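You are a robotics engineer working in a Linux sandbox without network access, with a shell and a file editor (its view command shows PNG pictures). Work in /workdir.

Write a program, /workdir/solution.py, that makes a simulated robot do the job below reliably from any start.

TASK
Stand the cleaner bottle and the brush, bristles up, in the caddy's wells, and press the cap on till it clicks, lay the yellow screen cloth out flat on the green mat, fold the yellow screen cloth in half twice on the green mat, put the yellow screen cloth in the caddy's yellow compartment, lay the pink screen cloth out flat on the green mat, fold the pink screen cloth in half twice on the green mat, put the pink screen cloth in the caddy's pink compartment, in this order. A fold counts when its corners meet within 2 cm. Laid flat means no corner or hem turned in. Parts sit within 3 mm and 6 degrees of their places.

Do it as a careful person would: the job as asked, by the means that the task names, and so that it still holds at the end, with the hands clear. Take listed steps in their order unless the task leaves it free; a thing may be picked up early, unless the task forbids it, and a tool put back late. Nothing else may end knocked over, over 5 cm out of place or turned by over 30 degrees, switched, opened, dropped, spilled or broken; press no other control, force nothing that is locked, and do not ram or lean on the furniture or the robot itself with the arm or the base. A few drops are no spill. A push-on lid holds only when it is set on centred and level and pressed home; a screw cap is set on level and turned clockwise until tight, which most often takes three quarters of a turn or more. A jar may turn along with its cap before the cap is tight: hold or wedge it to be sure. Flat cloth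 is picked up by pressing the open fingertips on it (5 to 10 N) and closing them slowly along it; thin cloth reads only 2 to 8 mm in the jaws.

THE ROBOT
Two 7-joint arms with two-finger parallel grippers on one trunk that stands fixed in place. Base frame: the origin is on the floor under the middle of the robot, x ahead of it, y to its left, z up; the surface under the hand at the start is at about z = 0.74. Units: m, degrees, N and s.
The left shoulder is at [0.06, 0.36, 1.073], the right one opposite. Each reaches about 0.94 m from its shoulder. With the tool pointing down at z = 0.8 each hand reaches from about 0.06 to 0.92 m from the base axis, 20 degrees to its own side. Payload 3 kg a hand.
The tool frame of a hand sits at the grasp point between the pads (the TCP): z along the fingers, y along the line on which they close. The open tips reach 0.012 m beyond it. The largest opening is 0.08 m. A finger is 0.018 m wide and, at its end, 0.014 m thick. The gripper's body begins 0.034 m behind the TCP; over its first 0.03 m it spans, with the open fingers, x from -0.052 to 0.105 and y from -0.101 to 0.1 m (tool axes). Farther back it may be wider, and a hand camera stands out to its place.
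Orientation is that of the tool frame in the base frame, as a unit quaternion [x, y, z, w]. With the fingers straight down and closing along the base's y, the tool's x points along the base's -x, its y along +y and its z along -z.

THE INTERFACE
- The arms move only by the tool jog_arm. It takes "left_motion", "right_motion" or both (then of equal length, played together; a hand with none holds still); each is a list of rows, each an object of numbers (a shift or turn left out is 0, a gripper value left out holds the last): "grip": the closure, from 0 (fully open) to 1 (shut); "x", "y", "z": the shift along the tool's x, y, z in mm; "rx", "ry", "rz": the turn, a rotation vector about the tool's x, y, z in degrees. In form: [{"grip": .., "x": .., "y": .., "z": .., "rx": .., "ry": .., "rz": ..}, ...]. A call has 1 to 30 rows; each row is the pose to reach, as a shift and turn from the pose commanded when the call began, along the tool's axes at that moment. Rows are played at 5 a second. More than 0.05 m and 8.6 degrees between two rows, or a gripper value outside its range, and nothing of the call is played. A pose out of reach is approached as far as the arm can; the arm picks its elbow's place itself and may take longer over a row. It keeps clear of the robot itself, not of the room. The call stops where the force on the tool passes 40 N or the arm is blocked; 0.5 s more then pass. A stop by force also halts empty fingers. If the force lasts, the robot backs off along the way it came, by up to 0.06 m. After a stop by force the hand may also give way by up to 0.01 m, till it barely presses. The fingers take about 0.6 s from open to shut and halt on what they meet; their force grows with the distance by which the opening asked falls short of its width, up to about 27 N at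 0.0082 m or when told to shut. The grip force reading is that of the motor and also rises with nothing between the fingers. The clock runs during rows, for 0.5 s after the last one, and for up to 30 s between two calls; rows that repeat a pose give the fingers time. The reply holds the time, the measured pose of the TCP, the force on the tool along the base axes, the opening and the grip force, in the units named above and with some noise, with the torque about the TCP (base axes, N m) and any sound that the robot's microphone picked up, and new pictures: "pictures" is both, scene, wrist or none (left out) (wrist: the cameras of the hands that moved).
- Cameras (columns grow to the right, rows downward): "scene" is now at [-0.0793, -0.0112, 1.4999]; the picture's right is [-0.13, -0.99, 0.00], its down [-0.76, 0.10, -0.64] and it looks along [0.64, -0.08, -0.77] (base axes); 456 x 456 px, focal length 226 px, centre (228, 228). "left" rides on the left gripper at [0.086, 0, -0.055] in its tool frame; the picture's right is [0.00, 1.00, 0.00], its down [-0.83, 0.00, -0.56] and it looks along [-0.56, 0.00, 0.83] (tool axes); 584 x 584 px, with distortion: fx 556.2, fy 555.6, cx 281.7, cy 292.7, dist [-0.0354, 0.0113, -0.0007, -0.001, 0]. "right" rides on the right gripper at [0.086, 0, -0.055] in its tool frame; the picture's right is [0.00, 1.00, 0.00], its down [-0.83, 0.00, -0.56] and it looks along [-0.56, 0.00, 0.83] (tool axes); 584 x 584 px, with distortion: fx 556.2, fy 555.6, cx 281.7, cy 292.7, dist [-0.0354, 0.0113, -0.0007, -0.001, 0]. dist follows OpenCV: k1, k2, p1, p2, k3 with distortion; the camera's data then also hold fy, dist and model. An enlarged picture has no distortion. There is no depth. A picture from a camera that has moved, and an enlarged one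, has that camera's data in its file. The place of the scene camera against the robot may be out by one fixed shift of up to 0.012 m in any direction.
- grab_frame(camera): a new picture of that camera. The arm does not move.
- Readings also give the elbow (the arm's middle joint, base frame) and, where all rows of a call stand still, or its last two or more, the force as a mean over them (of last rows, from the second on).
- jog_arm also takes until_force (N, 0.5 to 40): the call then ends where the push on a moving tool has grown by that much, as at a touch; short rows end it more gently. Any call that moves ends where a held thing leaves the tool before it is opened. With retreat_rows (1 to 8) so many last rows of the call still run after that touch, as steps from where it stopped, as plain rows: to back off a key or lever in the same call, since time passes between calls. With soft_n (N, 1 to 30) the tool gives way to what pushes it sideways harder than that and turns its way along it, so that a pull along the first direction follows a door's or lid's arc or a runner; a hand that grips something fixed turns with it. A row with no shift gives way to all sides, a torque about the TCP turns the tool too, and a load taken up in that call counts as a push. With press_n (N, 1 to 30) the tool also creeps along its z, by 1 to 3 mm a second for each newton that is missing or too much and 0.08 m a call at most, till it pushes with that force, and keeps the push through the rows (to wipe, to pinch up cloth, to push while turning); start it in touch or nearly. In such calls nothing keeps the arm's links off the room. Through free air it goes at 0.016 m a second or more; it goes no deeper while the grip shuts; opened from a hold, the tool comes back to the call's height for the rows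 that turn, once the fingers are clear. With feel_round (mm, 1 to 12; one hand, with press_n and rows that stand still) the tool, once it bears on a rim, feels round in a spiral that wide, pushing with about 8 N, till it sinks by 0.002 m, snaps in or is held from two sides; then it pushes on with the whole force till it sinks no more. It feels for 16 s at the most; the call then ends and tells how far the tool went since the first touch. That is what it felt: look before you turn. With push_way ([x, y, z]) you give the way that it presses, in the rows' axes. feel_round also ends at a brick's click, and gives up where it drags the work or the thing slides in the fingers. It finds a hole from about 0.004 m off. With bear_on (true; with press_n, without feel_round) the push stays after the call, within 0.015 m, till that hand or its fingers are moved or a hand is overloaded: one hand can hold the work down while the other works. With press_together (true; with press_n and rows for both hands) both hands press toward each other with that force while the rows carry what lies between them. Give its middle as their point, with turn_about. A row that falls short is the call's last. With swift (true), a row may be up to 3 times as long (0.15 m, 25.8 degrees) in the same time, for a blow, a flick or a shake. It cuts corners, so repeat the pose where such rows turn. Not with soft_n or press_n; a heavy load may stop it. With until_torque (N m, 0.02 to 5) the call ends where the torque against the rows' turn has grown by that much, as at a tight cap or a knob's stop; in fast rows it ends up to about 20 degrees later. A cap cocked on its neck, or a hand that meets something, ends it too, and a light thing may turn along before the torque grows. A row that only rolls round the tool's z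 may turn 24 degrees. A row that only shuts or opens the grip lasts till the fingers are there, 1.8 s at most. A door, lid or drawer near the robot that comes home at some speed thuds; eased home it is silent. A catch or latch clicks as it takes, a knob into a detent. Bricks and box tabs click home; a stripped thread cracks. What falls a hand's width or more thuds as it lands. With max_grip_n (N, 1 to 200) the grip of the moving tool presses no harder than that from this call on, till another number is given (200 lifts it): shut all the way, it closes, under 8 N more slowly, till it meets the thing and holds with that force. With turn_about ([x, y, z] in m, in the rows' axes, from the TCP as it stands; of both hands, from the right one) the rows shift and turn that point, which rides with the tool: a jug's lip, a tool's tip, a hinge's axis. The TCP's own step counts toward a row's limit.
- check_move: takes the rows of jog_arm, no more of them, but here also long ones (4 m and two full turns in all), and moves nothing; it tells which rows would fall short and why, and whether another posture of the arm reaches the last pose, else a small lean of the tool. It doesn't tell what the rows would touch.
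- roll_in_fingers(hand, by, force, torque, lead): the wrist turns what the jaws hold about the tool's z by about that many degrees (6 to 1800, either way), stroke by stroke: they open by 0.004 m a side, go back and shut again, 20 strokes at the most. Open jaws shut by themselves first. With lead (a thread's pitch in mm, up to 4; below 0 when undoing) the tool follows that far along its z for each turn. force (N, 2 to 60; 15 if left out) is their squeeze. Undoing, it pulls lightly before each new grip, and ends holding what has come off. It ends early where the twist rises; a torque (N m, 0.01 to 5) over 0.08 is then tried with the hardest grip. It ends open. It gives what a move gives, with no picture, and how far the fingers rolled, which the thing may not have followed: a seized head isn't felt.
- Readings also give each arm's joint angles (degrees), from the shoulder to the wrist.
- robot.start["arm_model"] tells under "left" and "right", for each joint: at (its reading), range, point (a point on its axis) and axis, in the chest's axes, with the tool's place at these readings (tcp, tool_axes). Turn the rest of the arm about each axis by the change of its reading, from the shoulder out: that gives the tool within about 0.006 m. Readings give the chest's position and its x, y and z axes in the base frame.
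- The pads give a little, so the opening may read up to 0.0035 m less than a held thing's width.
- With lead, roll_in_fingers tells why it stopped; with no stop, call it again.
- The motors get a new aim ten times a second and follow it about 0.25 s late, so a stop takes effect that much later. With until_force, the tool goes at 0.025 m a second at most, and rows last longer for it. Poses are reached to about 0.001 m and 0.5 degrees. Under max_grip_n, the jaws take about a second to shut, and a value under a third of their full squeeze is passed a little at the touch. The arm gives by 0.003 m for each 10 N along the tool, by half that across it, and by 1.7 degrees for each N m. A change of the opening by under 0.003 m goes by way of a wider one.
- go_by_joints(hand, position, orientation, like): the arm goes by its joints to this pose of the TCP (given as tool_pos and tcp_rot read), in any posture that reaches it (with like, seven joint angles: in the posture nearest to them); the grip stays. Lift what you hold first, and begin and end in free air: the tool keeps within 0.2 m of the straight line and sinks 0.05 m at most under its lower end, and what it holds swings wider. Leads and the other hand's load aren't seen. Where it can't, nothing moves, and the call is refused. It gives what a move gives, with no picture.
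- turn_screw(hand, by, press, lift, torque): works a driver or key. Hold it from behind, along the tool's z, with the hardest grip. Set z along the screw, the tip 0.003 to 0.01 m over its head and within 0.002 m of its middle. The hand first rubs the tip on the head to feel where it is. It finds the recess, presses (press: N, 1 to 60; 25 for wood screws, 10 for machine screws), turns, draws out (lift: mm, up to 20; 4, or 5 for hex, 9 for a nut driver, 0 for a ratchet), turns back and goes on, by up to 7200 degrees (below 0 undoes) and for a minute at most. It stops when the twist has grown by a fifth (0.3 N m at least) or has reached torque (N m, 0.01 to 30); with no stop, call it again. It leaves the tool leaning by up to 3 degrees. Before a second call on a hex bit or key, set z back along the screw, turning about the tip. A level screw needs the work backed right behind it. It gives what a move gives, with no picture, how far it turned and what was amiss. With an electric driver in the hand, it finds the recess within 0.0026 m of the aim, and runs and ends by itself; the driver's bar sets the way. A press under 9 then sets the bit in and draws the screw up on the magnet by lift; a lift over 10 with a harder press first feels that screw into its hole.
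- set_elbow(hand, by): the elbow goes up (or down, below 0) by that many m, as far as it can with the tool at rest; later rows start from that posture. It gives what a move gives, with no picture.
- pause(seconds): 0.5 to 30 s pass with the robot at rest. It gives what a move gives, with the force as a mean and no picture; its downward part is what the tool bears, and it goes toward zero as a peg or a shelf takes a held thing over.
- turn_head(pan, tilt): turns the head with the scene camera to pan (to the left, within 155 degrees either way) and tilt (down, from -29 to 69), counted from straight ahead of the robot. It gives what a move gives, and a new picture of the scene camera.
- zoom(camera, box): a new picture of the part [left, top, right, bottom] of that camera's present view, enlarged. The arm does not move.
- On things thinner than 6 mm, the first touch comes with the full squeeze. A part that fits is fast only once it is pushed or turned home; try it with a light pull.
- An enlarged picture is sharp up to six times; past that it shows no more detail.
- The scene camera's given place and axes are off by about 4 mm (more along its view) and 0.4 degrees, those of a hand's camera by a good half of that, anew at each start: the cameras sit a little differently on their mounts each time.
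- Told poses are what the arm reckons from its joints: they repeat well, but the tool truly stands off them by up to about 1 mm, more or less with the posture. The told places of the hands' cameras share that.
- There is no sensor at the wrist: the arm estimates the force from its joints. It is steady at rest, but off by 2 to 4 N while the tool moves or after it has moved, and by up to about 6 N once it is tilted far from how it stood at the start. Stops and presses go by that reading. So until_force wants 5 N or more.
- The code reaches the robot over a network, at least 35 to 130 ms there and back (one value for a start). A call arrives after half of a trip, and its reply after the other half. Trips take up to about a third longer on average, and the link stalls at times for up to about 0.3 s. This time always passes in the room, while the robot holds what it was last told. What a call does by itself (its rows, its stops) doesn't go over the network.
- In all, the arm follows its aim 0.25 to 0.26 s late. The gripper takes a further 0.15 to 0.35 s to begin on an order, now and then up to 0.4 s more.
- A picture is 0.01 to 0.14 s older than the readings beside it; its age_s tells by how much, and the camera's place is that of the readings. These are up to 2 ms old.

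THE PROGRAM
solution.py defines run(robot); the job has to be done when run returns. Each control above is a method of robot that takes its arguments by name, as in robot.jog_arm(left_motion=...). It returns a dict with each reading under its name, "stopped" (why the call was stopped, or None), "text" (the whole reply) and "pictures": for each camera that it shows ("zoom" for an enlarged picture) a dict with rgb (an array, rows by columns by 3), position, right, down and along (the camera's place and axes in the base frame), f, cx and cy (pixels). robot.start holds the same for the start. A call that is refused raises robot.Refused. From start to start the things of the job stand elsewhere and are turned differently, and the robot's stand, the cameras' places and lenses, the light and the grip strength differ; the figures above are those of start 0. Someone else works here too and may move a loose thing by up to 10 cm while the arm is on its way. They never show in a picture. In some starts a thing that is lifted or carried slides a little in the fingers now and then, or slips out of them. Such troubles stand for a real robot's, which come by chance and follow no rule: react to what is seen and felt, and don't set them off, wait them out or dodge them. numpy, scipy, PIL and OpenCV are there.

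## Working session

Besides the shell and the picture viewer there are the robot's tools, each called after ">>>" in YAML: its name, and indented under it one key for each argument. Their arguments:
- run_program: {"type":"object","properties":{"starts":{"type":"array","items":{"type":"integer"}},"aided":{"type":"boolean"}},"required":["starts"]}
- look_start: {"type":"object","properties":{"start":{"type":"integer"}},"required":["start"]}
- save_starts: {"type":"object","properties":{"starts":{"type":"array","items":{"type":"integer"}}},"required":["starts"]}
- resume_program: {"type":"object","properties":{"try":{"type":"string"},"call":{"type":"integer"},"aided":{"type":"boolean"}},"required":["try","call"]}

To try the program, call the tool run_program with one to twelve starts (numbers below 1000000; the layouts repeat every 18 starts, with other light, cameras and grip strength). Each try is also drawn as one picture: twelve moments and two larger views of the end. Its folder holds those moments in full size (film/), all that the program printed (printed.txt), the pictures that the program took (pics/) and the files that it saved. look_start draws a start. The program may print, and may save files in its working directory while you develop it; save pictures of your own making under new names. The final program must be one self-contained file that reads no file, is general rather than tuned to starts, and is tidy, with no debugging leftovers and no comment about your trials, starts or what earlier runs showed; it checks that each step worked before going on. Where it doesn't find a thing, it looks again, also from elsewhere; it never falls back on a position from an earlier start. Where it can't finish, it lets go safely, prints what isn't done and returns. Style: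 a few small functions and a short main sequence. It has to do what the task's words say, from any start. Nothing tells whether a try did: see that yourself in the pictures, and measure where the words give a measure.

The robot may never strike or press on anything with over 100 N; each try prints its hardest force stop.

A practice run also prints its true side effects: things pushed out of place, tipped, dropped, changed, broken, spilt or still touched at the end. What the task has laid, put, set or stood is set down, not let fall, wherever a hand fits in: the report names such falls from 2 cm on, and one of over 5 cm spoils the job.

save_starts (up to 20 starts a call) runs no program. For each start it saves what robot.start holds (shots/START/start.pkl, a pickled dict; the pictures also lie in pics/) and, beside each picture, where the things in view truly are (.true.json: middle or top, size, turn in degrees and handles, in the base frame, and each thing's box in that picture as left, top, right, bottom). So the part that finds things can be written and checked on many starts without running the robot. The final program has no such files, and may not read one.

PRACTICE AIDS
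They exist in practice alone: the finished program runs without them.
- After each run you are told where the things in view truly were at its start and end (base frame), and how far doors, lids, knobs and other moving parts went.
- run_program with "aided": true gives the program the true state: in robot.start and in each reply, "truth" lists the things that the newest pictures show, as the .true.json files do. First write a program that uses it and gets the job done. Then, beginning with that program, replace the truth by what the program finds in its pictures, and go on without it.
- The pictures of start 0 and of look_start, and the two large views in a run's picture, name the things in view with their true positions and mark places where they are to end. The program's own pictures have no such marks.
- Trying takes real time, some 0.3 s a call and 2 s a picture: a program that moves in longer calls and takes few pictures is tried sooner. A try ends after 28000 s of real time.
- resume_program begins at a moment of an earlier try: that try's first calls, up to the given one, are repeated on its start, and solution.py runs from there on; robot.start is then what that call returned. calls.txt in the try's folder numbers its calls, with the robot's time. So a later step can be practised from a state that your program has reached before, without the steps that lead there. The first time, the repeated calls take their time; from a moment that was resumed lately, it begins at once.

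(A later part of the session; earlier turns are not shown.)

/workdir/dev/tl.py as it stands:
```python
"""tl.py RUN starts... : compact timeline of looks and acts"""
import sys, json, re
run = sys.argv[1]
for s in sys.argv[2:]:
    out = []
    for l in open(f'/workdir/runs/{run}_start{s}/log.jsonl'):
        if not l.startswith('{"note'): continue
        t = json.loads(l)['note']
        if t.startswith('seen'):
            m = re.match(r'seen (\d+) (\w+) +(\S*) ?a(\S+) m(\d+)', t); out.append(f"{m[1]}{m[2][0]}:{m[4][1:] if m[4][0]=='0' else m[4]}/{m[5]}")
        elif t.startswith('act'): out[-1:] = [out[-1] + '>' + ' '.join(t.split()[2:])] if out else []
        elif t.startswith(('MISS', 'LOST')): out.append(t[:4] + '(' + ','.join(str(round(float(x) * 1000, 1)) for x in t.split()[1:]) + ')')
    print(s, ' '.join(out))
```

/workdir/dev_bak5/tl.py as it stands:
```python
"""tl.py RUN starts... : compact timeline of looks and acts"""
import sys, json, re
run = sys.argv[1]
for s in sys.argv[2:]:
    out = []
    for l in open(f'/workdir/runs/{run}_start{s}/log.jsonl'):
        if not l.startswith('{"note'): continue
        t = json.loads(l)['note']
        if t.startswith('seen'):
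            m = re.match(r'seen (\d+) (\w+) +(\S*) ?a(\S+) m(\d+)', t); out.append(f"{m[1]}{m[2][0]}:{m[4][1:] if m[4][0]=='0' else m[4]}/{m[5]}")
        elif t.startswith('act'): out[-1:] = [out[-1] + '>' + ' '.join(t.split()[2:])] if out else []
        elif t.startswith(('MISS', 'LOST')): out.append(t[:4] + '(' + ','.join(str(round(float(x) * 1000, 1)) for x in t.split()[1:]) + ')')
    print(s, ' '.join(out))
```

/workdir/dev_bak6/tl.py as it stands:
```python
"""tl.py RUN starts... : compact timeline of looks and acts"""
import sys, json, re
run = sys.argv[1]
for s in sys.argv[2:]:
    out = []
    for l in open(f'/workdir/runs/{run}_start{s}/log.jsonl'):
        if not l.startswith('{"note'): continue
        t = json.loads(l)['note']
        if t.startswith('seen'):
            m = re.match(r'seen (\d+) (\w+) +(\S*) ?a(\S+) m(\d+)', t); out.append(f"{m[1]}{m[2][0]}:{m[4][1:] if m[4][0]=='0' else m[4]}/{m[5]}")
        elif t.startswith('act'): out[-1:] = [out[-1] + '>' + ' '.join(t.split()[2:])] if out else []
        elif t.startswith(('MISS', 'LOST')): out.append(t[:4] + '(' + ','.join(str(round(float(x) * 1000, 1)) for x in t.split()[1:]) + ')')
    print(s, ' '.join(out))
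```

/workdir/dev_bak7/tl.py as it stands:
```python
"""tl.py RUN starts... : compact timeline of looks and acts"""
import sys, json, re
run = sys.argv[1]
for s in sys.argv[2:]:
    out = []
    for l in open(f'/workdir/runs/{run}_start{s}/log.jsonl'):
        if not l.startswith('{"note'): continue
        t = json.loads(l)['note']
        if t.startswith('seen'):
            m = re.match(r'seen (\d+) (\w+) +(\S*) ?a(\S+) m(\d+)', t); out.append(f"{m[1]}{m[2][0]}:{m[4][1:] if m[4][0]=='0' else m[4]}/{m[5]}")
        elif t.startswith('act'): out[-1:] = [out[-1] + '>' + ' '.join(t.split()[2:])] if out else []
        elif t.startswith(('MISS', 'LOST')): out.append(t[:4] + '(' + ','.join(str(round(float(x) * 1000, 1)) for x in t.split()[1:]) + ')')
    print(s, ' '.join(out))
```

>>> run_program:
  starts: [60,61,62,63,64,65,66,67,68,69,70,71]
  aided: true

```text
start 60: the program ran to its end; ended at 1102 s after 464 calls; force stops 6, the hardest at 40 N; side effects: none; picture: runs/068_start60/film.png
truly, at the start (base frame, m): cleaning caddy middle [0.636, -0.284, 0.758], turned -89.0 degrees; screen cleaner bottle middle [0.586, -0.285, 0.803], turned -89.0 degrees; dusting brush middle [0.685, -0.223, 0.791], turned -89.0 degrees; bottle cap middle [0.49, -0.222, 0.76], turned 91.0 degrees; yellow screen cloth middle [0.538, 0.308, 0.758], its own corners [[0.478, 0.239, 0.741], [0.527, 0.314, 0.741], [0.584, 0.408, 0.741], [0.621, 0.335, 0.753]], 21% lying open; green mat top [0.657, -0.125, 0.74], turned -90.0 degrees; caddy's yellow compartment top [0.538, -0.259, 0.744], turned -89.0 degrees; pink screen cloth middle [0.819, 0.345, 0.759], its own corners [[0.737, 0.296, 0.775], [0.736, 0.402, 0.741], [0.779, 0.456, 0.768], [0.885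, 0.268, 0.752]], 30% lying open; caddy's pink compartment top [0.732, -0.255, 0.744], turned -89.0 degrees
truly, at the end (base frame, m): cleaning caddy middle [0.636, -0.284, 0.758], turned -89.0 degrees; screen cleaner bottle middle [0.558, -0.383, 0.803], turned -89.0 degrees; dusting brush middle [0.667, -0.381, 0.791], turned -28.0 degrees; bottle cap middle [0.558, -0.383, 0.853], turned 151.0 degrees; yellow screen cloth middle [0.532, -0.255, 0.748], its own corners [[0.6, -0.185, 0.745], [0.6, -0.194, 0.749], [0.605, -0.188, 0.747], [0.605, -0.19, 0.745]], 27% lying open; green mat top [0.657, -0.125, 0.74], turned -90.0 degrees; caddy's yellow compartment top [0.538, -0.259, 0.744], turned -89.0 degrees; pink screen cloth middle [0.622, 0.061, 0.744], its own corners [[0.44, -0.034, 0.741], [0.542, 0.237, 0.741], [0.742, 0.182, 0.741], [0.726, -0.111, 0.741]], 87% lying open; caddy's pink compartment top [0.732, -0.256, 0.744], turned -89.0 degrees; orange t-shirt middle [0.621, -0.596, 0.793], its own corners (two of the hem, then the upper outer ends) [[0.741, -0.576, 0.795], [0.737, -0.641, 0.79], [0.65, -0.667, 0.791], [0.655, -0.525, 0.793]], the middle of its top edge [0.746, -0.597, 0.789], 28% lying open; folded orange t-shirt middle [0.63, -0.603, 0.771], turned -89.0 degrees; folded orange t-shirt middle [0.639, -0.598, 0.75], turned -91.0 degrees
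[ WARN:0@1058.468] global loadsave.cpp:1063 imwrite_ Unsupported depth image for selected encoder is fallbacked to CV_8U.
Stopped: time cap. Not done: folding the pink cloth and putting it away

start 61: the program ran to its end; ended at 1104 s after 430 calls; force stops 2, the hardest at 40 N; side effects: none; picture: runs/068_start61/film.png
truly, at the start (base frame, m): cleaning caddy middle [0.521, -0.233, 0.758], turned -89.0 degrees; screen cleaner bottle middle [0.471, -0.234, 0.803], turned -89.0 degrees; dusting brush middle [0.57, -0.172, 0.791], turned -89.0 degrees; bottle cap middle [0.375, -0.17, 0.76], turned 91.0 degrees; yellow screen cloth middle [0.388, 0.358, 0.758], its own corners [[0.328, 0.289, 0.741], [0.377, 0.364, 0.741], [0.434, 0.458, 0.741], [0.471, 0.385, 0.753]], 21% lying open; green mat top [0.507, -0.075, 0.74], turned -90.0 degrees; caddy's yellow compartment top [0.424, -0.207, 0.744], turned -89.0 degrees; pink screen cloth middle [0.702, 0.387, 0.757], its own corners [[0.633, 0.277, 0.742], [0.615, 0.44, 0.741], [0.643, 0.466, 0.742], [0.766, 0.389, 0.741]], 38% lying open; caddy's pink compartment top [0.618, -0.204, 0.744], turned -89.0 degrees; orange t-shirt middle [0.471, -0.547, 0.793], its own corners (two of the hem, then the upper outer ends) [[0.591, -0.526, 0.795], [0.587, -0.591, 0.79], [0.5, -0.617, 0.791], [0.505, -0.475, 0.793]], the middle of its top edge [0.596, -0.547, 0.789], 28% lying open
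truly, at the end (base frame, m): cleaning caddy middle [0.522, -0.234, 0.758], turned -89.0 degrees; screen cleaner bottle middle [0.444, -0.333, 0.803], turned -89.0 degrees; dusting brush middle [0.554, -0.331, 0.791], turned -29.0 degrees; bottle cap middle [0.444, -0.333, 0.853], turned 31.0 degrees; yellow screen cloth middle [0.496, 0.084, 0.743], its own corners [[0.652, -0.046, 0.741], [0.624, 0.226, 0.75], [0.38, 0.231, 0.741], [0.393, -0.065, 0.741]], 89% lying open; green mat top [0.507, -0.075, 0.74], turned -90.0 degrees; caddy's yellow compartment top [0.424, -0.208, 0.744], turned -89.0 degrees; pink screen cloth middle [0.651, 0.48, 0.754], its own corners [[0.614, 0.411, 0.741], [0.588, 0.436, 0.749], [0.595, 0.448, 0.741], [0.752, 0.407, 0.741]], 26% lying open; caddy's pink compartment top [0.618, -0.205, 0.744], turned -89.0 degrees
Stopped: time cap. Not done: folding the yellow cloth and putting it away; folding the pink cloth and putting it away

start 62: the program ran to its end; ended at 1105 s after 445 calls; force stops 3, the hardest at 40 N; side effects: none; picture: runs/068_start62/film.png
truly, at the start (base frame, m): cleaning caddy middle [0.7, -0.335, 0.758], turned -85.0 degrees; screen cleaner bottle middle [0.651, -0.339, 0.803], turned -85.0 degrees; dusting brush middle [0.745, -0.271, 0.791], turned -85.0 degrees; bottle cap middle [0.55, -0.282, 0.76], turned 95.0 degrees; yellow screen cloth middle [0.539, 0.258, 0.758], its own corners [[0.479, 0.188, 0.741], [0.527, 0.264, 0.741], [0.584, 0.358, 0.741], [0.621, 0.285, 0.753]], 21% lying open; green mat top [0.657, -0.175, 0.74], turned -90.0 degrees; caddy's yellow compartment top [0.601, -0.316, 0.744], turned -85.0 degrees; pink screen cloth middle [0.775, 0.254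, 0.761], its own corners [[0.684, 0.205, 0.741], [0.72, 0.313, 0.742], [0.732, 0.353, 0.769], [0.849, 0.178, 0.767]], 27% lying open; caddy's pink compartment top [0.795, -0.299, 0.744], turned -85.0 degrees
truly, at the end (base frame, m): cleaning caddy middle [0.701, -0.334, 0.758], turned -85.0 degrees; screen cleaner bottle middle [0.629, -0.438, 0.803], turned -85.0 degrees; dusting brush middle [0.739, -0.429, 0.791], turned -25.0 degrees; bottle cap middle [0.629, -0.438, 0.853], turned 35.0 degrees; yellow screen cloth middle [0.578, 0.003, 0.742], its own corners [[0.728, 0.145, 0.741], [0.446, 0.151, 0.749], [0.424, -0.139, 0.744], [0.714, -0.147, 0.741]], 97% lying open; green mat top [0.657, -0.175, 0.74], turned -90.0 degrees; caddy's yellow compartment top [0.602, -0.316, 0.744], turned -85.0 degrees; pink screen cloth middle [0.786, 0.364, 0.76], its own corners [[0.804, 0.291, 0.741], [0.737, 0.357, 0.741], [0.777, 0.39, 0.741], [0.891, 0.333, 0.741]], 25% lying open; caddy's pink compartment top [0.795, -0.299, 0.744], turned -85.0 degrees
Stopped: time cap. Not done: folding the yellow cloth and putting it away; folding the pink cloth and putting it away

start 63: the program ran to its end; ended at 1074 s after 484 calls; force stops 1, the hardest at 40 N; side effects: none; picture: runs/068_start63/film.png
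truly, at the start (base frame, m): cleaning caddy middle [0.605, -0.295, 0.758], turned -93.0 degrees; screen cleaner bottle middle [0.555, -0.293, 0.803], turned -93.0 degrees; dusting brush middle [0.658, -0.238, 0.791], turned -93.0 degrees; bottle cap middle [0.464, -0.224, 0.76], turned 87.0 degrees; yellow screen cloth middle [0.488, 0.308, 0.758], its own corners [[0.428, 0.239, 0.741], [0.477, 0.314, 0.741], [0.534, 0.408, 0.741], [0.571, 0.335, 0.753]], 21% lying open; green mat top [0.607, -0.125, 0.74], turned -90.0 degrees; caddy's yellow compartment top [0.51, -0.264, 0.744], turned -93.0 degrees; pink screen cloth middle [0.725, 0.304, 0.761], its own corners [[0.634, 0.255, 0.741], [0.67, 0.363, 0.742], [0.682, 0.404, 0.769], [0.798, 0.228, 0.767]], 27% lying open; caddy's pink compartment top [0.704, -0.273, 0.744], turned -93.0 degrees; orange t-shirt middle [0.571, -0.596, 0.793], its own corners (two of the hem, then the upper outer ends) [[0.691, -0.576, 0.795], [0.687, -0.641, 0.79], [0.6, -0.667, 0.791], [0.605, -0.525, 0.793]], the middle of its top edge [0.696, -0.597, 0.789], 28% lying open
truly, at the end (base frame, m): cleaning caddy middle [0.606, -0.295, 0.758], turned -93.0 degrees; screen cleaner bottle middle [0.522, -0.389, 0.803], turned -94.0 degrees; dusting brush middle [0.631, -0.394, 0.791], turned -43.0 degrees; bottle cap middle [0.522, -0.389, 0.853], turned 147.0 degrees; yellow screen cloth middle [0.511, -0.26, 0.748], its own corners [[0.588, -0.196, 0.747], [0.579, -0.199, 0.745], [0.58, -0.191, 0.75], [0.59, -0.204, 0.75]], 27% lying open; green mat top [0.607, -0.125, 0.74], turned -90.0 degrees; caddy's yellow compartment top [0.51, -0.264, 0.744], turned -93.0 degrees; pink screen cloth middle [0.706, -0.266, 0.748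], its own corners [[0.772, -0.196, 0.745], [0.778, -0.201, 0.749], [0.781, -0.199, 0.751], [0.776, -0.198, 0.751]], 26% lying open; caddy's pink compartment top [0.704, -0.273, 0.744], turned -93.0 degrees; orange t-shirt middle [0.571, -0.596, 0.793], its own corners (two of the hem, then the upper outer ends) [[0.691, -0.576, 0.795], [0.687, -0.641, 0.79], [0.6, -0.667, 0.791], [0.605, -0.525, 0.793]], the middle of its top edge [0.696, -0.597, 0.789], 28% lying open; folded orange t-shirt middle [0.58, -0.603, 0.771], turned -89.0 degrees; folded orange t-shirt middle [0.589, -0.598, 0.75], turned -91.0 degrees
[ WARN:0@1012.145] global loadsave.cpp:1063 imwrite_ Unsupported depth image for selected encoder is fallbacked to CV_8U.
Stopped: the pink cloth is not to be found. Not done: folding the pink cloth and putting it away

start 64: the program ran to its end; ended at 1103 s after 445 calls; force stops 5, the hardest at 40 N; side effects: none; picture: runs/068_start64/film.png
truly, at the start (base frame, m): cleaning caddy middle [0.677, -0.184, 0.758], turned -82.0 degrees; screen cleaner bottle middle [0.628, -0.191, 0.803], turned -82.0 degrees; dusting brush middle [0.718, -0.117, 0.791], turned -82.0 degrees; bottle cap middle [0.525, -0.139, 0.76], turned 98.0 degrees; yellow screen cloth middle [0.489, 0.408, 0.758], its own corners [[0.429, 0.338, 0.741], [0.477, 0.414, 0.741], [0.534, 0.508, 0.741], [0.571, 0.435, 0.753]], 21% lying open; green mat top [0.607, -0.025, 0.74], turned -90.0 degrees; caddy's yellow compartment top [0.577, -0.17, 0.744], turned -82.0 degrees; pink screen cloth middle [0.768, 0.424, 0.757], its own corners [[0.678, 0.367, 0.749], [0.713, 0.499, 0.741], [0.738, 0.548, 0.743], [0.868, 0.391, 0.741]], 37% lying open; caddy's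 pink compartment top [0.77, -0.144, 0.744], turned -82.0 degrees; orange t-shirt middle [0.57, -0.497, 0.793], its own corners (two of the hem, then the upper outer ends) [[0.691, -0.476, 0.795], [0.687, -0.541, 0.79], [0.6, -0.568, 0.791], [0.605, -0.425, 0.793]], the middle of its top edge [0.696, -0.497, 0.789], 28% lying open
truly, at the end (base frame, m): cleaning caddy middle [0.677, -0.184, 0.758], turned -82.0 degrees; screen cleaner bottle middle [0.611, -0.291, 0.803], turned -79.0 degrees; dusting brush middle [0.72, -0.276, 0.791], turned -22.0 degrees; bottle cap middle [0.611, -0.291, 0.853], turned 148.0 degrees; yellow screen cloth middle [0.503, 0.091, 0.75], its own corners [[0.679, 0.18, 0.744], [0.389, 0.199, 0.744], [0.338, 0.051, 0.738], [0.518, 0.033, 0.741]], 55% lying open; green mat top [0.607, -0.025, 0.74], turned -90.0 degrees; caddy's yellow compartment top [0.577, -0.17, 0.744], turned -82.0 degrees; pink screen cloth middle [0.768, 0.424, 0.757], its own corners [[0.678, 0.367, 0.749], [0.713, 0.499, 0.741], [0.738, 0.548, 0.743], [0.868, 0.391, 0.741]], 37% lying open; caddy's pink compartment top [0.769, -0.144, 0.744], turned -82.0 degrees; orange t-shirt middle [0.57, -0.497, 0.793], its own corners (two of the hem, then the upper outer ends) [[0.691, -0.476, 0.795], [0.687, -0.541, 0.79], [0.6, -0.568, 0.791], [0.605, -0.425, 0.793]], the middle of its top edge [0.696, -0.497, 0.789], 28% lying open; folded orange t-shirt middle [0.58, -0.503, 0.771], turned -89.0 degrees; folded orange t-shirt middle [0.588, -0.498, 0.75], turned -91.0 degrees
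Stopped: time cap. Not done: folding the yellow cloth and putting it away; folding the pink cloth and putting it away

start 65: the program ran to its end; ended at 1103 s after 484 calls; force stops 0; side effects: none; picture: runs/068_start65/film.png
truly, at the start (base frame, m): cleaning caddy middle [0.591, -0.298, 0.758], turned -91.0 degrees; screen cleaner bottle middle [0.541, -0.297, 0.803], turned -91.0 degrees; dusting brush middle [0.642, -0.238, 0.791], turned -91.0 degrees; bottle cap middle [0.447, -0.231, 0.76], turned 89.0 degrees; yellow screen cloth middle [0.489, 0.308, 0.758], its own corners [[0.429, 0.238, 0.741], [0.477, 0.314, 0.741], [0.534, 0.408, 0.741], [0.571, 0.335, 0.753]], 21% lying open; green mat top [0.607, -0.125, 0.74], turned -90.0 degrees; caddy's yellow compartment top [0.494, -0.269, 0.744], turned -91.0 degrees; pink screen cloth middle [0.78, 0.311, 0.757], its own corners [[0.734, 0.241, 0.776], [0.727, 0.383, 0.741], [0.774, 0.438, 0.769], [0.853, 0.268, 0.741]], 31% lying open; caddy's pink compartment top [0.688, -0.272, 0.744], turned -91.0 degrees
truly, at the end (base frame, m): cleaning caddy middle [0.591, -0.298, 0.758], turned -91.0 degrees; screen cleaner bottle middle [0.51, -0.394, 0.803], turned -90.0 degrees; dusting brush middle [0.619, -0.395, 0.791], turned -41.0 degrees; bottle cap middle [0.51, -0.394, 0.853], turned 149.0 degrees; yellow screen cloth middle [0.485, -0.263, 0.748], its own corners [[0.542, -0.183, 0.745], [0.558, -0.224, 0.764], [0.568, -0.206, 0.746], [0.553, -0.198, 0.747]], 29% lying open; green mat top [0.607, -0.125, 0.74], turned -90.0 degrees; caddy's yellow compartment top [0.494, -0.269, 0.744], turned -91.0 degrees; pink screen cloth middle [0.468, 0.288, 0.754], its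 own corners [[0.396, 0.205, 0.741], [0.526, 0.189, 0.757], [0.517, 0.187, 0.741], [0.498, 0.302, 0.756]], 28% lying open; caddy's pink compartment top [0.688, -0.272, 0.744], turned -91.0 degrees; orange t-shirt middle [0.57, -0.597, 0.793], its own corners (two of the hem, then the upper outer ends) [[0.691, -0.576, 0.795], [0.687, -0.641, 0.79], [0.6, -0.668, 0.791], [0.605, -0.525, 0.793]], the middle of its top edge [0.696, -0.597, 0.789], 28% lying open; folded orange t-shirt middle [0.58, -0.603, 0.771], turned -89.0 degrees; folded orange t-shirt middle [0.588, -0.598, 0.75], turned -91.0 degrees
[ WARN:0@3139.016] global loadsave.cpp:1063 imwrite_ Unsupported depth image for selected encoder is fallbacked to CV_8U.
Stopped: time cap. Not done: folding the pink cloth and putting it away

start 66: the program ran to its end; ended at 1103 s after 422 calls; force stops 0; side effects: none; picture: runs/068_start66/film.png
truly, at the start (base frame, m): cleaning caddy middle [0.635, -0.235, 0.758], turned -90.0 degrees; screen cleaner bottle middle [0.585, -0.235, 0.803], turned -90.0 degrees; dusting brush middle [0.685, -0.175, 0.791], turned -90.0 degrees; bottle cap middle [0.49, -0.17, 0.76], turned 90.0 degrees; yellow screen cloth middle [0.538, 0.408, 0.758], its own corners [[0.478, 0.339, 0.741], [0.527, 0.414, 0.741], [0.584, 0.508, 0.741], [0.621, 0.435, 0.753]], 21% lying open; green mat top [0.657, -0.025, 0.74], turned -90.0 degrees; caddy's yellow compartment top [0.538, -0.208, 0.744], turned -90.0 degrees; pink screen cloth middle [0.775, 0.404, 0.761], its own corners [[0.684, 0.355, 0.741], [0.719, 0.463, 0.742], [0.732, 0.504, 0.769], [0.848, 0.328, 0.767]], 27% lying open; caddy's pink compartment top [0.732, -0.208, 0.744], turned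 -90.0 degrees; orange t-shirt middle [0.621, -0.496, 0.793], its own corners (two of the hem, then the upper outer ends) [[0.741, -0.476, 0.795], [0.737, -0.541, 0.79], [0.65, -0.567, 0.791], [0.655, -0.425, 0.793]], the middle of its top edge [0.746, -0.497, 0.789], 28% lying open; folded orange t-shirt middle [0.63, -0.503, 0.771], turned -89.0 degrees; folded orange t-shirt middle [0.639, -0.498, 0.75], turned -91.0 degrees
truly, at the end (base frame, m): cleaning caddy middle [0.635, -0.235, 0.758], turned -90.0 degrees; screen cleaner bottle middle [0.555, -0.333, 0.803], turned -89.0 degrees; dusting brush middle [0.665, -0.332, 0.791], turned -40.0 degrees; bottle cap middle [0.555, -0.333, 0.853], turned 150.0 degrees; yellow screen cloth middle [0.568, 0.088, 0.743], its own corners [[0.718, -0.051, 0.743], [0.429, -0.055, 0.741], [0.42, 0.233, 0.741], [0.692, 0.216, 0.749]], 92% lying open; green mat top [0.657, -0.025, 0.74], turned -90.0 degrees; caddy's yellow compartment top [0.538, -0.208, 0.744], turned -90.0 degrees; pink screen cloth middle [0.775, 0.404, 0.761], its own corners [[0.684, 0.355, 0.741], [0.719, 0.463, 0.742], [0.732, 0.504, 0.769], [0.848, 0.328, 0.767]], 27% lying open; caddy's pink compartment top [0.732, -0.208, 0.744], turned -90.0 degrees
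Stopped: time cap. Not done: folding the yellow cloth and putting it away; folding the pink cloth and putting it away

start 67: the program ran to its end; ended at 1102 s after 448 calls; force stops 9, the hardest at 40 N; side effects: none; picture: runs/068_start67/film.png
truly, at the start (base frame, m): cleaning caddy middle [0.727, -0.235, 0.758], turned -80.0 degrees; screen cleaner bottle middle [0.678, -0.243, 0.803], turned -80.0 degrees; dusting brush middle [0.766, -0.168, 0.791], turned -80.0 degrees; bottle cap middle [0.573, -0.195, 0.76], turned 100.0 degrees; yellow screen cloth middle [0.588, 0.358, 0.758], its own corners [[0.528, 0.289, 0.741], [0.577, 0.364, 0.741], [0.634, 0.458, 0.741], [0.671, 0.385, 0.753]], 21% lying open; green mat top [0.707, -0.075, 0.74], turned -90.0 degrees; caddy's yellow compartment top [0.627, -0.225, 0.744], turned -80.0 degrees; pink screen cloth middle [0.825, 0.354, 0.761], its own corners [[0.734, 0.305, 0.741], [0.769, 0.413, 0.742], [0.782, 0.454, 0.769], [0.898, 0.278, 0.767]], 27% lying open; caddy's pink compartment top [0.818, -0.192, 0.744], turned -80.0 degrees; orange t-shirt middle [0.671, -0.546, 0.793], its own corners (two of the hem, then the upper outer ends) [[0.791, -0.526, 0.795], [0.787, -0.591, 0.79], [0.7, -0.617, 0.791], [0.705, -0.475, 0.793]], the middle of its top edge [0.796, -0.547, 0.789], 28% lying open; folded orange t-shirt middle [0.68, -0.553, 0.771], turned -89.0 degrees; folded orange t-shirt middle [0.689, -0.548, 0.75], turned -91.0 degrees
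truly, at the end (base frame, m): cleaning caddy middle [0.727, -0.235, 0.758], turned -80.0 degrees; screen cleaner bottle middle [0.664, -0.344, 0.803], turned -79.0 degrees; dusting brush middle [0.772, -0.326, 0.791], turned -21.0 degrees; bottle cap middle [0.664, -0.344, 0.853], turned 150.0 degrees; yellow screen cloth middle [0.624, -0.217, 0.748], its own corners [[0.674, -0.134, 0.745], [0.68, -0.139, 0.749], [0.684, -0.137, 0.747], [0.682, -0.14, 0.745]], 27% lying open; green mat top [0.707, -0.075, 0.74], turned -90.0 degrees; caddy's yellow compartment top [0.627, -0.224, 0.744], turned -80.0 degrees; pink screen cloth middle [0.63, 0.122, 0.746], its own corners [[0.538, -0.016, 0.742], [0.726, -0.021, 0.741], [0.738, 0.267, 0.741], [0.554, 0.263, 0.741]], 64% lying open; caddy's pink compartment top [0.818, -0.192, 0.744], turned -80.0 degrees
[ WARN:0@3062.165] global loadsave.cpp:1063 imwrite_ Unsupported depth image for selected encoder is fallbacked to CV_8U.
Stopped: time cap. Not done: folding the pink cloth and putting it away

start 68: the program ran to its end; ended at 1106 s after 440 calls; force stops 3, the hardest at 40 N; side effects: none; picture: runs/068_start68/film.png
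truly, at the start (base frame, m): cleaning caddy middle [0.577, -0.256, 0.758], turned -88.0 degrees; screen cleaner bottle middle [0.527, -0.257, 0.803], turned -88.0 degrees; dusting brush middle [0.625, -0.194, 0.791], turned -88.0 degrees; bottle cap middle [0.43, -0.195, 0.76], turned 92.0 degrees; yellow screen cloth middle [0.438, 0.358, 0.758], its own corners [[0.378, 0.289, 0.741], [0.427, 0.364, 0.741], [0.484, 0.458, 0.741], [0.521, 0.385, 0.753]], 21% lying open; green mat top [0.557, -0.075, 0.74], turned -90.0 degrees; caddy's yellow compartment top [0.479, -0.232, 0.744], turned -88.0 degrees; pink screen cloth middle [0.759, 0.355, 0.758], its own corners [[0.66, 0.337, 0.769], [0.723, 0.44, 0.741], [0.754, 0.485, 0.754], [0.854, 0.242, 0.741]], 36% lying open; caddy's pink compartment top [0.673, -0.225, 0.744], turned -88.0 degrees; orange t-shirt middle [0.521, -0.546, 0.793], its own corners (two of the hem, then the upper outer ends) [[0.641, -0.526, 0.795], [0.637, -0.591, 0.79], [0.55, -0.617, 0.791], [0.555, -0.475, 0.793]], the middle of its top edge [0.646, -0.547, 0.789], 28% lying open; folded orange t-shirt middle [0.53, -0.553, 0.771], turned -89.0 degrees; folded orange t-shirt middle [0.539, -0.548, 0.75], turned -91.0 degrees
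truly, at the end (base frame, m): cleaning caddy middle [0.577, -0.256, 0.758], turned -88.0 degrees; screen cleaner bottle middle [0.501, -0.356, 0.803], turned -88.0 degrees; dusting brush middle [0.61, -0.352, 0.791], turned -25.0 degrees; bottle cap middle [0.501, -0.356, 0.853], turned 32.0 degrees; yellow screen cloth middle [0.587, 0.043, 0.754], its own corners [[0.654, 0.17, 0.746], [0.624, 0.117, 0.756], [0.633, -0.118, 0.741], [0.587, 0.02, 0.744]], 33% lying open; green mat top [0.557, -0.075, 0.74], turned -90.0 degrees; caddy's yellow compartment top [0.479, -0.232, 0.744], turned -88.0 degrees; pink screen cloth middle [0.759, 0.355, 0.758], its own corners [[0.66, 0.337, 0.769], [0.723, 0.44, 0.741], [0.754, 0.485, 0.754], [0.854, 0.242, 0.741]], 36% lying open; caddy's pink compartment top [0.673, -0.225, 0.744], turned -88.0 degrees
Stopped: time cap. Not done: folding the yellow cloth and putting it away; folding the pink cloth and putting it away

start 69: the program crashed; ended at 1101 s after 495 calls; force stops 1, the hardest at 40 N; side effects: none; picture: runs/068_start69/film.png
truly, at the start (base frame, m): cleaning caddy middle [0.693, -0.237, 0.758], turned -76.0 degrees; screen cleaner bottle middle [0.645, -0.249, 0.803], turned -76.0 degrees; dusting brush middle [0.727, -0.166, 0.791], turned -76.0 degrees; bottle cap middle [0.537, -0.21, 0.76], turned 104.0 degrees; yellow screen cloth middle [0.538, 0.358, 0.758], its own corners [[0.478, 0.289, 0.741], [0.527, 0.364, 0.741], [0.584, 0.458, 0.741], [0.621, 0.385, 0.753]], 21% lying open; green mat top [0.657, -0.075, 0.74], turned -90.0 degrees; caddy's yellow compartment top [0.593, -0.235, 0.744], turned -76.0 degrees; pink screen cloth middle [0.813, 0.392, 0.758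], its own corners [[0.737, 0.334, 0.775], [0.748, 0.464, 0.741], [0.778, 0.507, 0.743], [0.87, 0.329, 0.765]], 31% lying open; caddy's pink compartment top [0.781, -0.187, 0.744], turned -76.0 degrees; orange t-shirt middle [0.621, -0.546, 0.793], its own corners (two of the hem, then the upper outer ends) [[0.741, -0.526, 0.795], [0.737, -0.591, 0.79], [0.65, -0.617, 0.791], [0.655, -0.475, 0.793]], the middle of its top edge [0.746, -0.547, 0.789], 28% lying open; folded orange t-shirt middle [0.63, -0.553, 0.771], turned -89.0 degrees; folded orange t-shirt middle [0.639, -0.548, 0.75], turned -91.0 degrees
truly, at the end (base frame, m): cleaning caddy middle [0.694, -0.237, 0.758], turned -76.0 degrees; screen cleaner bottle middle [0.641, -0.351, 0.803], turned -76.0 degrees; bottle cap middle [0.641, -0.351, 0.853], turned 35.0 degrees; yellow screen cloth middle [0.565, 0.054, 0.744], its own corners [[0.633, 0.127, 0.745], [0.621, 0.126, 0.741], [0.636, 0.121, 0.742], [0.638, 0.122, 0.744]], 27% lying open; green mat top [0.657, -0.075, 0.74], turned -90.0 degrees; caddy's yellow compartment top [0.594, -0.235, 0.744], turned -76.0 degrees; pink screen cloth middle [0.813, 0.392, 0.758], its own corners [[0.737, 0.334, 0.775], [0.748, 0.464, 0.741], [0.778, 0.507, 0.743], [0.87, 0.329, 0.765]], 31% lying open; caddy's pink compartment top [0.782, -0.186, 0.744], turned -76.0 degrees; orange t-shirt middle [0.621, -0.546, 0.793], its own corners (two of the hem, then the upper outer ends) [[0.741, -0.526, 0.795], [0.737, -0.591, 0.79], [0.65, -0.617, 0.791], [0.655, -0.475, 0.793]], the middle of its top edge [0.746, -0.547, 0.789], 28% lying open; folded orange t-shirt middle [0.63, -0.553, 0.771], turned -89.0 degrees; folded orange t-shirt middle [0.639, -0.548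, 0.75], turned -91.0 degrees
Stopped: the yellow cloth does not stay neatly folded. Not done: folding the yellow cloth and putting it away; folding the pink cloth and putting it away
Traceback (most recent call last):
  File "solution.py", line 1587, in run
    bench.move({hand: [(KEEP, KEEP, max(bench.pose(hand)[2], 1.0))] for hand in SIDE}, opening=0.08)
    ~~~~~~~~~~^^^^^^^^^^^^^^^^^^^^^^^^^^^^^^^^^^^^^^^^^^^^^^^^^^^^^^^^^^^^^^^^^^^^^^^^^^^^^^^^^^^^^^
  File "solution.py", line 115, in move
    reply = self.play({hand: path[first:first + 30] for hand, path in paths.items()}, dict.fromkeys(paths, [opening] * 30),
  File "solution.py", line 84, in play
    self.state = self.robot.jog_arm(**{name: value for name, value in options.items() if value is not None})
                 ~~~~~~~~~~~~~~~~~~^^^^^^^^^^^^^^^^^^^^^^^^^^^^^^^^^^^^^^^^^^^^^^^^^^^^^^^^^^^^^^^^^^^^^^^^^
  File "solution.py", line 1457, in call
    if self._t > P['cap']: P['cap'] = 1e9; raise Failed('time cap')
                                           ^^^^^^^^^^^^^^^^^^^^^^^^
<run_path>.Failed: time cap

start 70: the program ran to its end; ended at 870 s after 379 calls; force stops 1, the hardest at 40 N; side effects: none; picture: runs/068_start70/film.png
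truly, at the start (base frame, m): cleaning caddy middle [0.58, -0.187, 0.758], turned -83.0 degrees; screen cleaner bottle middle [0.53, -0.192, 0.803], turned -83.0 degrees; dusting brush middle [0.622, -0.121, 0.791], turned -83.0 degrees; bottle cap middle [0.428, -0.139, 0.76], turned 97.0 degrees; yellow screen cloth middle [0.488, 0.408, 0.758], its own corners [[0.428, 0.339, 0.741], [0.477, 0.414, 0.741], [0.534, 0.508, 0.741], [0.571, 0.435, 0.753]], 21% lying open; green mat top [0.607, -0.025, 0.74], turned -90.0 degrees; caddy's yellow compartment top [0.48, -0.171, 0.744], turned -83.0 degrees; pink screen cloth middle [0.767, 0.415, 0.76], its own corners [[0.702, 0.361, 0.782], [0.691, 0.469, 0.761], [0.714, 0.518, 0.741], [0.83, 0.346, 0.758]], 27% lying open; caddy's pink compartment top [0.673, -0.148, 0.744], turned -83.0 degrees; orange t-shirt middle [0.571, -0.496, 0.793], its own corners (two of the hem, then the upper outer ends) [[0.691, -0.476, 0.795], [0.687, -0.541, 0.79], [0.6, -0.567, 0.791], [0.605, -0.425, 0.793]], the middle of its top edge [0.696, -0.497, 0.789], 28% lying open; folded orange t-shirt middle [0.58, -0.503, 0.771], turned -89.0 degrees; folded orange t-shirt middle [0.589, -0.498, 0.75], turned -91.0 degrees
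truly, at the end (base frame, m): cleaning caddy middle [0.58, -0.187, 0.758], turned -83.0 degrees; screen cleaner bottle middle [0.512, -0.293, 0.803], turned -83.0 degrees; dusting brush middle [0.62, -0.28, 0.791], turned -23.0 degrees; bottle cap middle [0.512, -0.293, 0.853], turned 147.0 degrees; yellow screen cloth middle [0.48, -0.165, 0.748], its own corners [[0.533, -0.083, 0.745], [0.539, -0.09, 0.748], [0.543, -0.091, 0.746], [0.54, -0.086, 0.745]], 27% lying open; green mat top [0.607, -0.025, 0.74], turned -90.0 degrees; caddy's yellow compartment top [0.48, -0.171, 0.744], turned -83.0 degrees; pink screen cloth middle [0.669, -0.146, 0.748], its own corners [[0.735, -0.071, 0.748], [0.729, -0.073, 0.75], [0.727, -0.068, 0.745], [0.734, -0.071, 0.747]], 27% lying open; caddy's pink compartment top [0.673, -0.148, 0.744], turned -83.0 degrees; orange t-shirt middle [0.571, -0.496, 0.793], its own corners (two of the hem, then the upper outer ends) [[0.691, -0.476, 0.795], [0.687, -0.541, 0.79], [0.6, -0.567, 0.791], [0.605, -0.425, 0.793]], the middle of its top edge [0.696, -0.497, 0.789], 28% lying open; folded orange t-shirt middle [0.58, -0.503, 0.771], turned -89.0 degrees; folded orange t-shirt middle [0.589, -0.498, 0.75], turned -91.0 degrees
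[ WARN:0@1141.895] global loadsave.cpp:1063 imwrite_ Unsupported depth image for selected encoder is fallbacked to CV_8U.
Stopped: the pink cloth is not to be found. Not done: folding the pink cloth and putting it away

start 71: the program ran to its end; ended at 1103 s after 467 calls; force stops 0; side effects: none; picture: runs/068_start71/film.png
truly, at the start (base frame, m): cleaning caddy middle [0.58, -0.352, 0.758], turned -83.0 degrees; screen cleaner bottle middle [0.53, -0.358, 0.803], turned -83.0 degrees; dusting brush middle [0.623, -0.287, 0.791], turned -83.0 degrees; bottle cap middle [0.429, -0.304, 0.76], turned 97.0 degrees; yellow screen cloth middle [0.438, 0.258, 0.758], its own corners [[0.378, 0.189, 0.741], [0.427, 0.264, 0.741], [0.484, 0.358, 0.741], [0.521, 0.285, 0.753]], 21% lying open; green mat top [0.557, -0.175, 0.74], turned -90.0 degrees; caddy's yellow compartment top [0.481, -0.336, 0.744], turned -83.0 degrees; pink screen cloth middle [0.723, 0.239, 0.758], its own corners [[0.637, 0.207, 0.777], [0.686, 0.326, 0.741], [0.74, 0.366, 0.744], [0.777, 0.154, 0.741]], 32% lying open; caddy's pink compartment top [0.673, -0.314, 0.744], turned -83.0 degrees; orange t-shirt middle [0.521, -0.646, 0.793], its own corners (two of the hem, then the upper outer ends) [[0.641, -0.626, 0.795], [0.637, -0.691, 0.79], [0.55, -0.717, 0.791], [0.555, -0.575, 0.793]], the middle of its top edge [0.646, -0.647, 0.789], 28% lying open; folded orange t-shirt middle [0.53, -0.653, 0.771], turned -89.0 degrees; folded orange t-shirt middle [0.539, -0.648, 0.75], turned -91.0 degrees
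truly, at the end (base frame, m): cleaning caddy middle [0.58, -0.352, 0.758], turned -83.0 degrees; screen cleaner bottle middle [0.512, -0.458, 0.803], turned -83.0 degrees; dusting brush middle [0.62, -0.446, 0.791], turned -23.0 degrees; bottle cap middle [0.512, -0.458, 0.853], turned 146.0 degrees; yellow screen cloth middle [0.544, -0.012, 0.744], its own corners [[0.628, 0.112, 0.743], [0.399, -0.058, 0.743], [0.402, -0.06, 0.741], [0.622, 0.088, 0.743]], 45% lying open; green mat top [0.557, -0.175, 0.74], turned -90.0 degrees; caddy's yellow compartment top [0.481, -0.336, 0.744], turned -83.0 degrees; pink screen cloth middle [0.714, 0.369, 0.762], its own corners [[0.717, 0.342, 0.745], [0.675, 0.397, 0.741], [0.714, 0.418, 0.741], [0.74, 0.285, 0.741]], 22% lying open; caddy's pink compartment top [0.673, -0.314, 0.744], turned -83.0 degrees
Stopped: time cap. Not done: folding the yellow cloth and putting it away; folding the pink cloth and putting it away
```

```bash
cd /workdir; python3 dev/tl.py 068 60 61 62 63 64 65 66 67 68 69 70 71 | sed 's/\([0-9]\)[yp]:/\1:/g'
```

```text
60 0:.29/52>aside 1:.20/33>drag 2:.45/56>h0.1 3:.67/23>h0.8 4:.96/18>comb 5:.96/17>c2.5 6:.99/5>comb 7:.98/5>fold1 8:.51/7>fold2 9:.26/5>take 10:.28/9>stowed 11:.29/53>drag 12:.37/85>x0.1 13:.49/86>c0.9 14:.92/19>c2.5 15:.99/4>comb 16:.97/5>fold1 17:.51/5>fold2 18:.26/8> 19:.26/7>h0.3 20:.24/42>drag 21:.24/13>drag 22:.24/24>drag 23:.32/52>drag 24:.29/72>drag 25:.29/22>drag 26:.34/109>drag 27:.31/143>h0.2 28:.42/56>x0.1 LOST(2.9,0.0) 29:.33/26>drag 30:.37/63>h0.6 31:.55/20>turn-94 32:.58/21>c2.2 MISS(0.0,2.5) 33:.59/17>turn-16 34:.60/20>c2.0 35:.82/15>turn-164 36:.71/17>c1.6
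61 0:.37/66>drag 1:.23/22>aside 2:.21/34>drag 3:.45/19>h0.7 4:.83/25>turn-95 5:.74/34>c1.8 6:.95/22>comb 7:.95/22>c1.9 8:.96/21>comb 9:.95/23>turn89 10:.93/21>c2.2 11:1.01/18>comb 12:1.02/18>c2.6 MISS(0.0,2.5) 13:1.02/19>c2.1 14:1.02/18>comb 15:1.02/18>turn-92 16:1.00/20>c2.4 17:1.02/18>comb 18:1.01/19>turn87 19:.99/20>c2.1 20:1.02/19>comb 21:1.02/18>turn-93 22:.99/21>c2.3 23:1.01/19>comb 24:1.01/19>drag 25:.31/73>drag 26:.32/76>c0.3 27:.39/42>drag 28:.41/43>h0.5 29:.62/52>h0.8 30:.77/18>turn-85 31:.74/22>h0.8 32:.81/9>c1.1 33:.99/17>comb 34:.97/19>fold1 35:.50/26> 36:.50/27>c2.0 37:.45/7>c2.5 38:.94/5>comb 39:.90/8>c2.1 MISS(2.5,0.0) 40:.90/9>c2.4
62 0:.27/40>drag 1:.24/55>aside 2:.21/33>drag 3:.35/188>h0.4 4:.44/26>c1.0 MISS(6.2,0.2) 5:.46/27>c0.9 MISS(15.6,0.0) 6:.46/29>h0.8 MISS(5.3,0.0) 7:.46/28>h0.8 MISS(4.1,0.0) 8:.45/41>drag 9:.32/92>x0.2 10:.33/40>drag 11:.30/198>drag 12:.37/161>h0.4 MISS(0.0,2.9) 13:.35/149>x0.2 14:.27/171>drag 15:.39/37>c0.5 16:.52/155>c0.8 17:.98/7>comb 18:.96/4>fold1 19:.51/14> 20:.51/14>c2.3 21:.99/5>comb 22:.98/5>fold1 23:.51/14> 24:.51/14>c2.4 25:.97/7>comb 26:.95/8>c1.9 27:.99/6>comb 28:.96/6>c2.1 29:1.00/3>comb 30:.98/5>c2.4 31:1.00/5>comb 32:.98/4>c2.5 33:.98/6>comb 34:.95/4>c2.4 35:.99/4>comb 36:.97/5>c2.2 37:.99/3>comb 38:.97/4>c2.2 39:.99/4>comb
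63 0:.27/41>drag 1:.19/37>aside 2:.21/34>drag 3:.50/93>h0.9 4:.88/13>c2.3 5:1.00/6>comb 6:.99/6>fold1 7:.52/7>fold2 8:.27/7>take 9:.30/21>stowed 10:.19/37>drag 11:.22/33>drag 12:.42/43>drag 13:.44/62>h0.2 14:.58/19>h0.8 15:.80/18>turn-95 16:.78/24>c1.3 17:.99/7>comb 18:.99/5>fold1 19:.51/5>fold2 MISS(5.0,19.8) 20:.50/6>fold2 MISS(3.7,19.8) 21:.47/15> 22:.47/16>c2.0 23:1.00/4>comb 24:.97/5>c2.2 25:.99/5>comb 26:.98/5>c2.5 27:1.00/3>comb 28:.98/4>c2.4 29:1.00/4>comb 30:.99/4>fold1 31:.51/5>fold2 32:.27/5>take
64 0:.35/46>aside 1:.21/33>drag 2:.27/32>drag 3:.39/107>h0.4 4:.68/36>c2.1 5:1.00/7>comb 6:1.00/6>fold1 7:.51/5>fold2 MISS(5.0,20.0) 8:.44/22> 9:.44/22>h0.4 10:.36/25>h0.3 11:.31/31>x0.2 12:.43/47>turn7 13:.41/49>h0.8 14:.44/84>drag 15:.38/91>x0.2 16:.30/228>h0.1 17:.41/44>h0.7 18:.39/113>h0.8 19:.41/123>x0.2 20:.50/53>h0.3 21:.92/33>c2.1 22:.98/7>comb 23:.98/6>fold1 24:.51/6>fold2 25:.27/12> 26:.27/12>h0.3 27:.28/47>drag 28:.34/27>h0.3 29:.39/45>h0.2 30:.39/42>h0.6 MISS(2.6,0.0) 31:.40/31>h0.6 32:.58/55>h0.3 33:.54/44>turn94
65 0:.30/67>aside 1:.21/33>drag 2:.35/45>h0.9 MISS(4.8,0.0) 3:.38/65>h1.0 4:.81/44>c2.0 MISS(0.0,2.8) 5:.81/41>c2.3 6:.93/22>comb 7:.93/21>c2.0 8:.93/21>comb 9:.93/21>h1.0 10:1.00/19>comb 11:.99/20>c2.4 12:.95/21>comb 13:.96/21>c2.4 14:.99/6>comb 15:.98/5>fold1 16:.50/9> 17:.51/8>c2.0 18:.97/9>comb 19:.96/9>c2.0 20:.94/30>c2.6 21:.98/9>comb 22:.96/9>c2.5 23:.96/15>comb 24:.97/6>fold1 25:.51/4>fold2 26:.27/14> 27:.27/15>h0.3 28:.26/20>drag 29:.22/26>drag 30:.48/102>turn-55 31:.59/97>c2.3 32:1.00/13>comb 33:.97/11>fold1 34:.51/4>fold2 35:.27/8>take 36:.29/22>stowed 37:.30/66>drag 38:.27/51>drag
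66 0:.27/40>aside 1:.21/34>drag 2:.24/55>h0.6 3:.42/27>h0.5 4:.49/40>h0.4 5:.61/23>h0.5 6:.75/51>h0.4 7:.67/40>h0.5 8:.65/31>turn-85 9:.66/30>h0.9 10:.87/36>turn-163 11:.71/37>c1.0 12:.96/25>comb 13:.96/26>c2.5 14:.80/27>h0.9 15:.97/27>comb 16:.95/28>c2.5 17:.75/28>h0.9 18:.98/28>comb 19:.96/26>drag 20:.48/58>h0.1 21:.66/47>h0.9 22:.96/27>comb 23:.95/29>c2.3 24:1.00/4>comb 25:.97/6>c2.2 26:.90/16>c2.5 27:.99/6>comb 28:.97/6>fold1 29:.53/26> 30:.53/27>c1.9 31:.53/16>h0.8 32:.37/65>x0.1 33:.75/29>c1.5 34:.97/22>comb 35:.96/16>c2.0
67 0:.27/40>drag 1:.15/30>aside 2:.21/36>drag 3:.35/51>x0.2 4:.34/44>drag 5:.38/82>x0.2 MISS(2.9,0.4) 6:.42/97>x0.2 7:.33/67>drag 8:.26/29>drag 9:.15/25>drag 10:.24/48>drag 11:.33/53>x0.1 12:.39/60>drag 13:.34/37>drag 14:.36/24>h0.2 15:.34/66>x0.2 16:.48/14>c1.3 17:.72/44>c2.1 18:.81/15>c1.9 19:.81/14>turn-87 20:.74/14>c1.7 21:.70/24>h0.7 22:.83/30>c2.2 23:.86/21>c2.1 24:.78/16>c0.9 25:.81/20>c2.7 26:.87/13>c2.2 27:1.01/3>comb 28:1.00/3>fold1 29:.51/6>fold2 30:.26/5>take 31:.30/5>stowed 32:.15/31>drag 33:.26/35>drag 34:.32/123>h0.3 35:.60/83>c1.9
68 0:.36/31>aside 1:.20/33>drag 2:.17/14>drag 3:.21/20>drag 4:.23/48>h0.2 5:.29/36>drag 6:.29/32>h0.3 7:.52/41>x0.2 8:.47/26>drag 9:.31/288>x0.2 10:.38/26>h0.5 11:.62/28>c0.9 12:.89/37>c2.2 13:.90/24>comb 14:.90/19>turn-86 15:.75/29>h1.0 16:.99/4>comb 17:.98/4>fold1 18:.51/7>fold2 MISS(4.1,2.7) 19:.51/7>fold2 20:.26/6> 21:.26/6>h0.3 22:.24/7>drag 23:.24/20>drag 24:.23/33>drag 25:.22/28>h0.1 26:.37/25>x0.2 27:.67/18>h0.4 28:.99/19>comb 29:.98/8>fold1 30:.51/9>fold2 31:.27/15> 32:.27/15>h0.3 33:.32/16>h0.5
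69 0:.29/68>aside 1:.21/33>drag 2:.37/122>h0.2 3:.71/30>turn-115 4:.70/20>c1.9 5:.98/10>comb 6:.96/7>c2.2 7:.98/5>comb 8:.97/6>c2.2 9:.88/29>c2.8 10:.99/4>comb 11:.97/5>fold1 12:.51/6>fold2 MISS(4.4,14.5) 13:.49/12>fold2 MISS(4.4,14.5) 14:.50/8>fold2 MISS(4.4,15.2) 15:.50/7>fold2 MISS(4.6,14.3) 16:.50/7>fold2 MISS(4.6,19.6) 17:.50/4> 18:.51/4>c2.5 19:.50/8>c2.0 20:.76/6>c2.3 21:.99/7>comb 22:.97/8>fold1 23:.52/9>fold2 MISS(4.4,14.1) 24:.51/4>fold2 MISS(4.4,14.5) 25:.50/4>fold2 MISS(4.6,14.3) 26:.50/4>fold2 MISS(4.6,14.7) 27:.50/5>fold2 MISS(4.4,14.7) 28:.50/5> 29:.50/6>c2.5 30:.54/81>c1.8 31:.95/10>comb 32:.96/9>c2.4 33:1.01/6>comb 34:.98/7>c2.5 35:.77/5>c2.6 36:1.01/3>comb 37:.98/5>fold1 38:.51/5>fold2 39:.26/6>end
70 0:.27/47>drag 1:.27/27>aside 2:.21/34>drag 3:.55/65>h0.7 4:.84/38>turn-76 5:.77/52>h0.8 6:1.00/19>comb 7:1.01/19>c2.5 8:1.02/5>comb 9:1.02/5>fold1 10:.52/6>fold2 11:.27/9>take 12:.31/18>stowed 13:.27/23>drag 14:.38/24>drag 15:.46/50>x0.2 16:.32/123>drag 17:.40/49>h0.6 18:.52/34>h0.7 19:.83/15>c2.0 20:.90/22>c2.7 21:1.00/4>comb 22:.98/4>fold1 23:.51/6>fold2 24:.26/5>take
71 0:.31/40>drag 1:.20/51>aside 2:.21/33>drag 3:.28/22>drag 4:.32/54>h0.2 5:.35/59>h0.2 6:.51/58>h0.9 7:.72/28>turn86 8:.74/38>c2.4 9:.97/6>comb 10:.97/5>fold1 11:.52/4>fold2 MISS(4.3,19.7) 12:.49/12>fold2 MISS(4.3,19.9) 13:.47/16> 14:.47/16>c1.9 15:.99/5>comb 16:.98/6>fold1 17:.51/3>fold2 MISS(5.3,19.9) 18:.44/24> 19:.44/23>h0.4 20:.45/45>x0.1 21:.48/77>c1.0 22:.41/76>x0.2 23:.57/24>h0.9 MISS(2.4,0.0) 24:.58/21>h0.9 MISS(2.4,0.0) 25:.60/24>h0.9 MISS(2.4,0.0) 26:.62/25>h0.9 27:.72/20>h0.9 28:.88/21>turn-88 29:.81/23>c1.2 30:.84/16>turn96 31:.79/24>c1.3 32:.84/15>h1.0 33:.91/18>turn-92 34:.80/19>c0.9 35:.99/16>comb 36:.98/17>fold1 37:.51/5>fold2
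```

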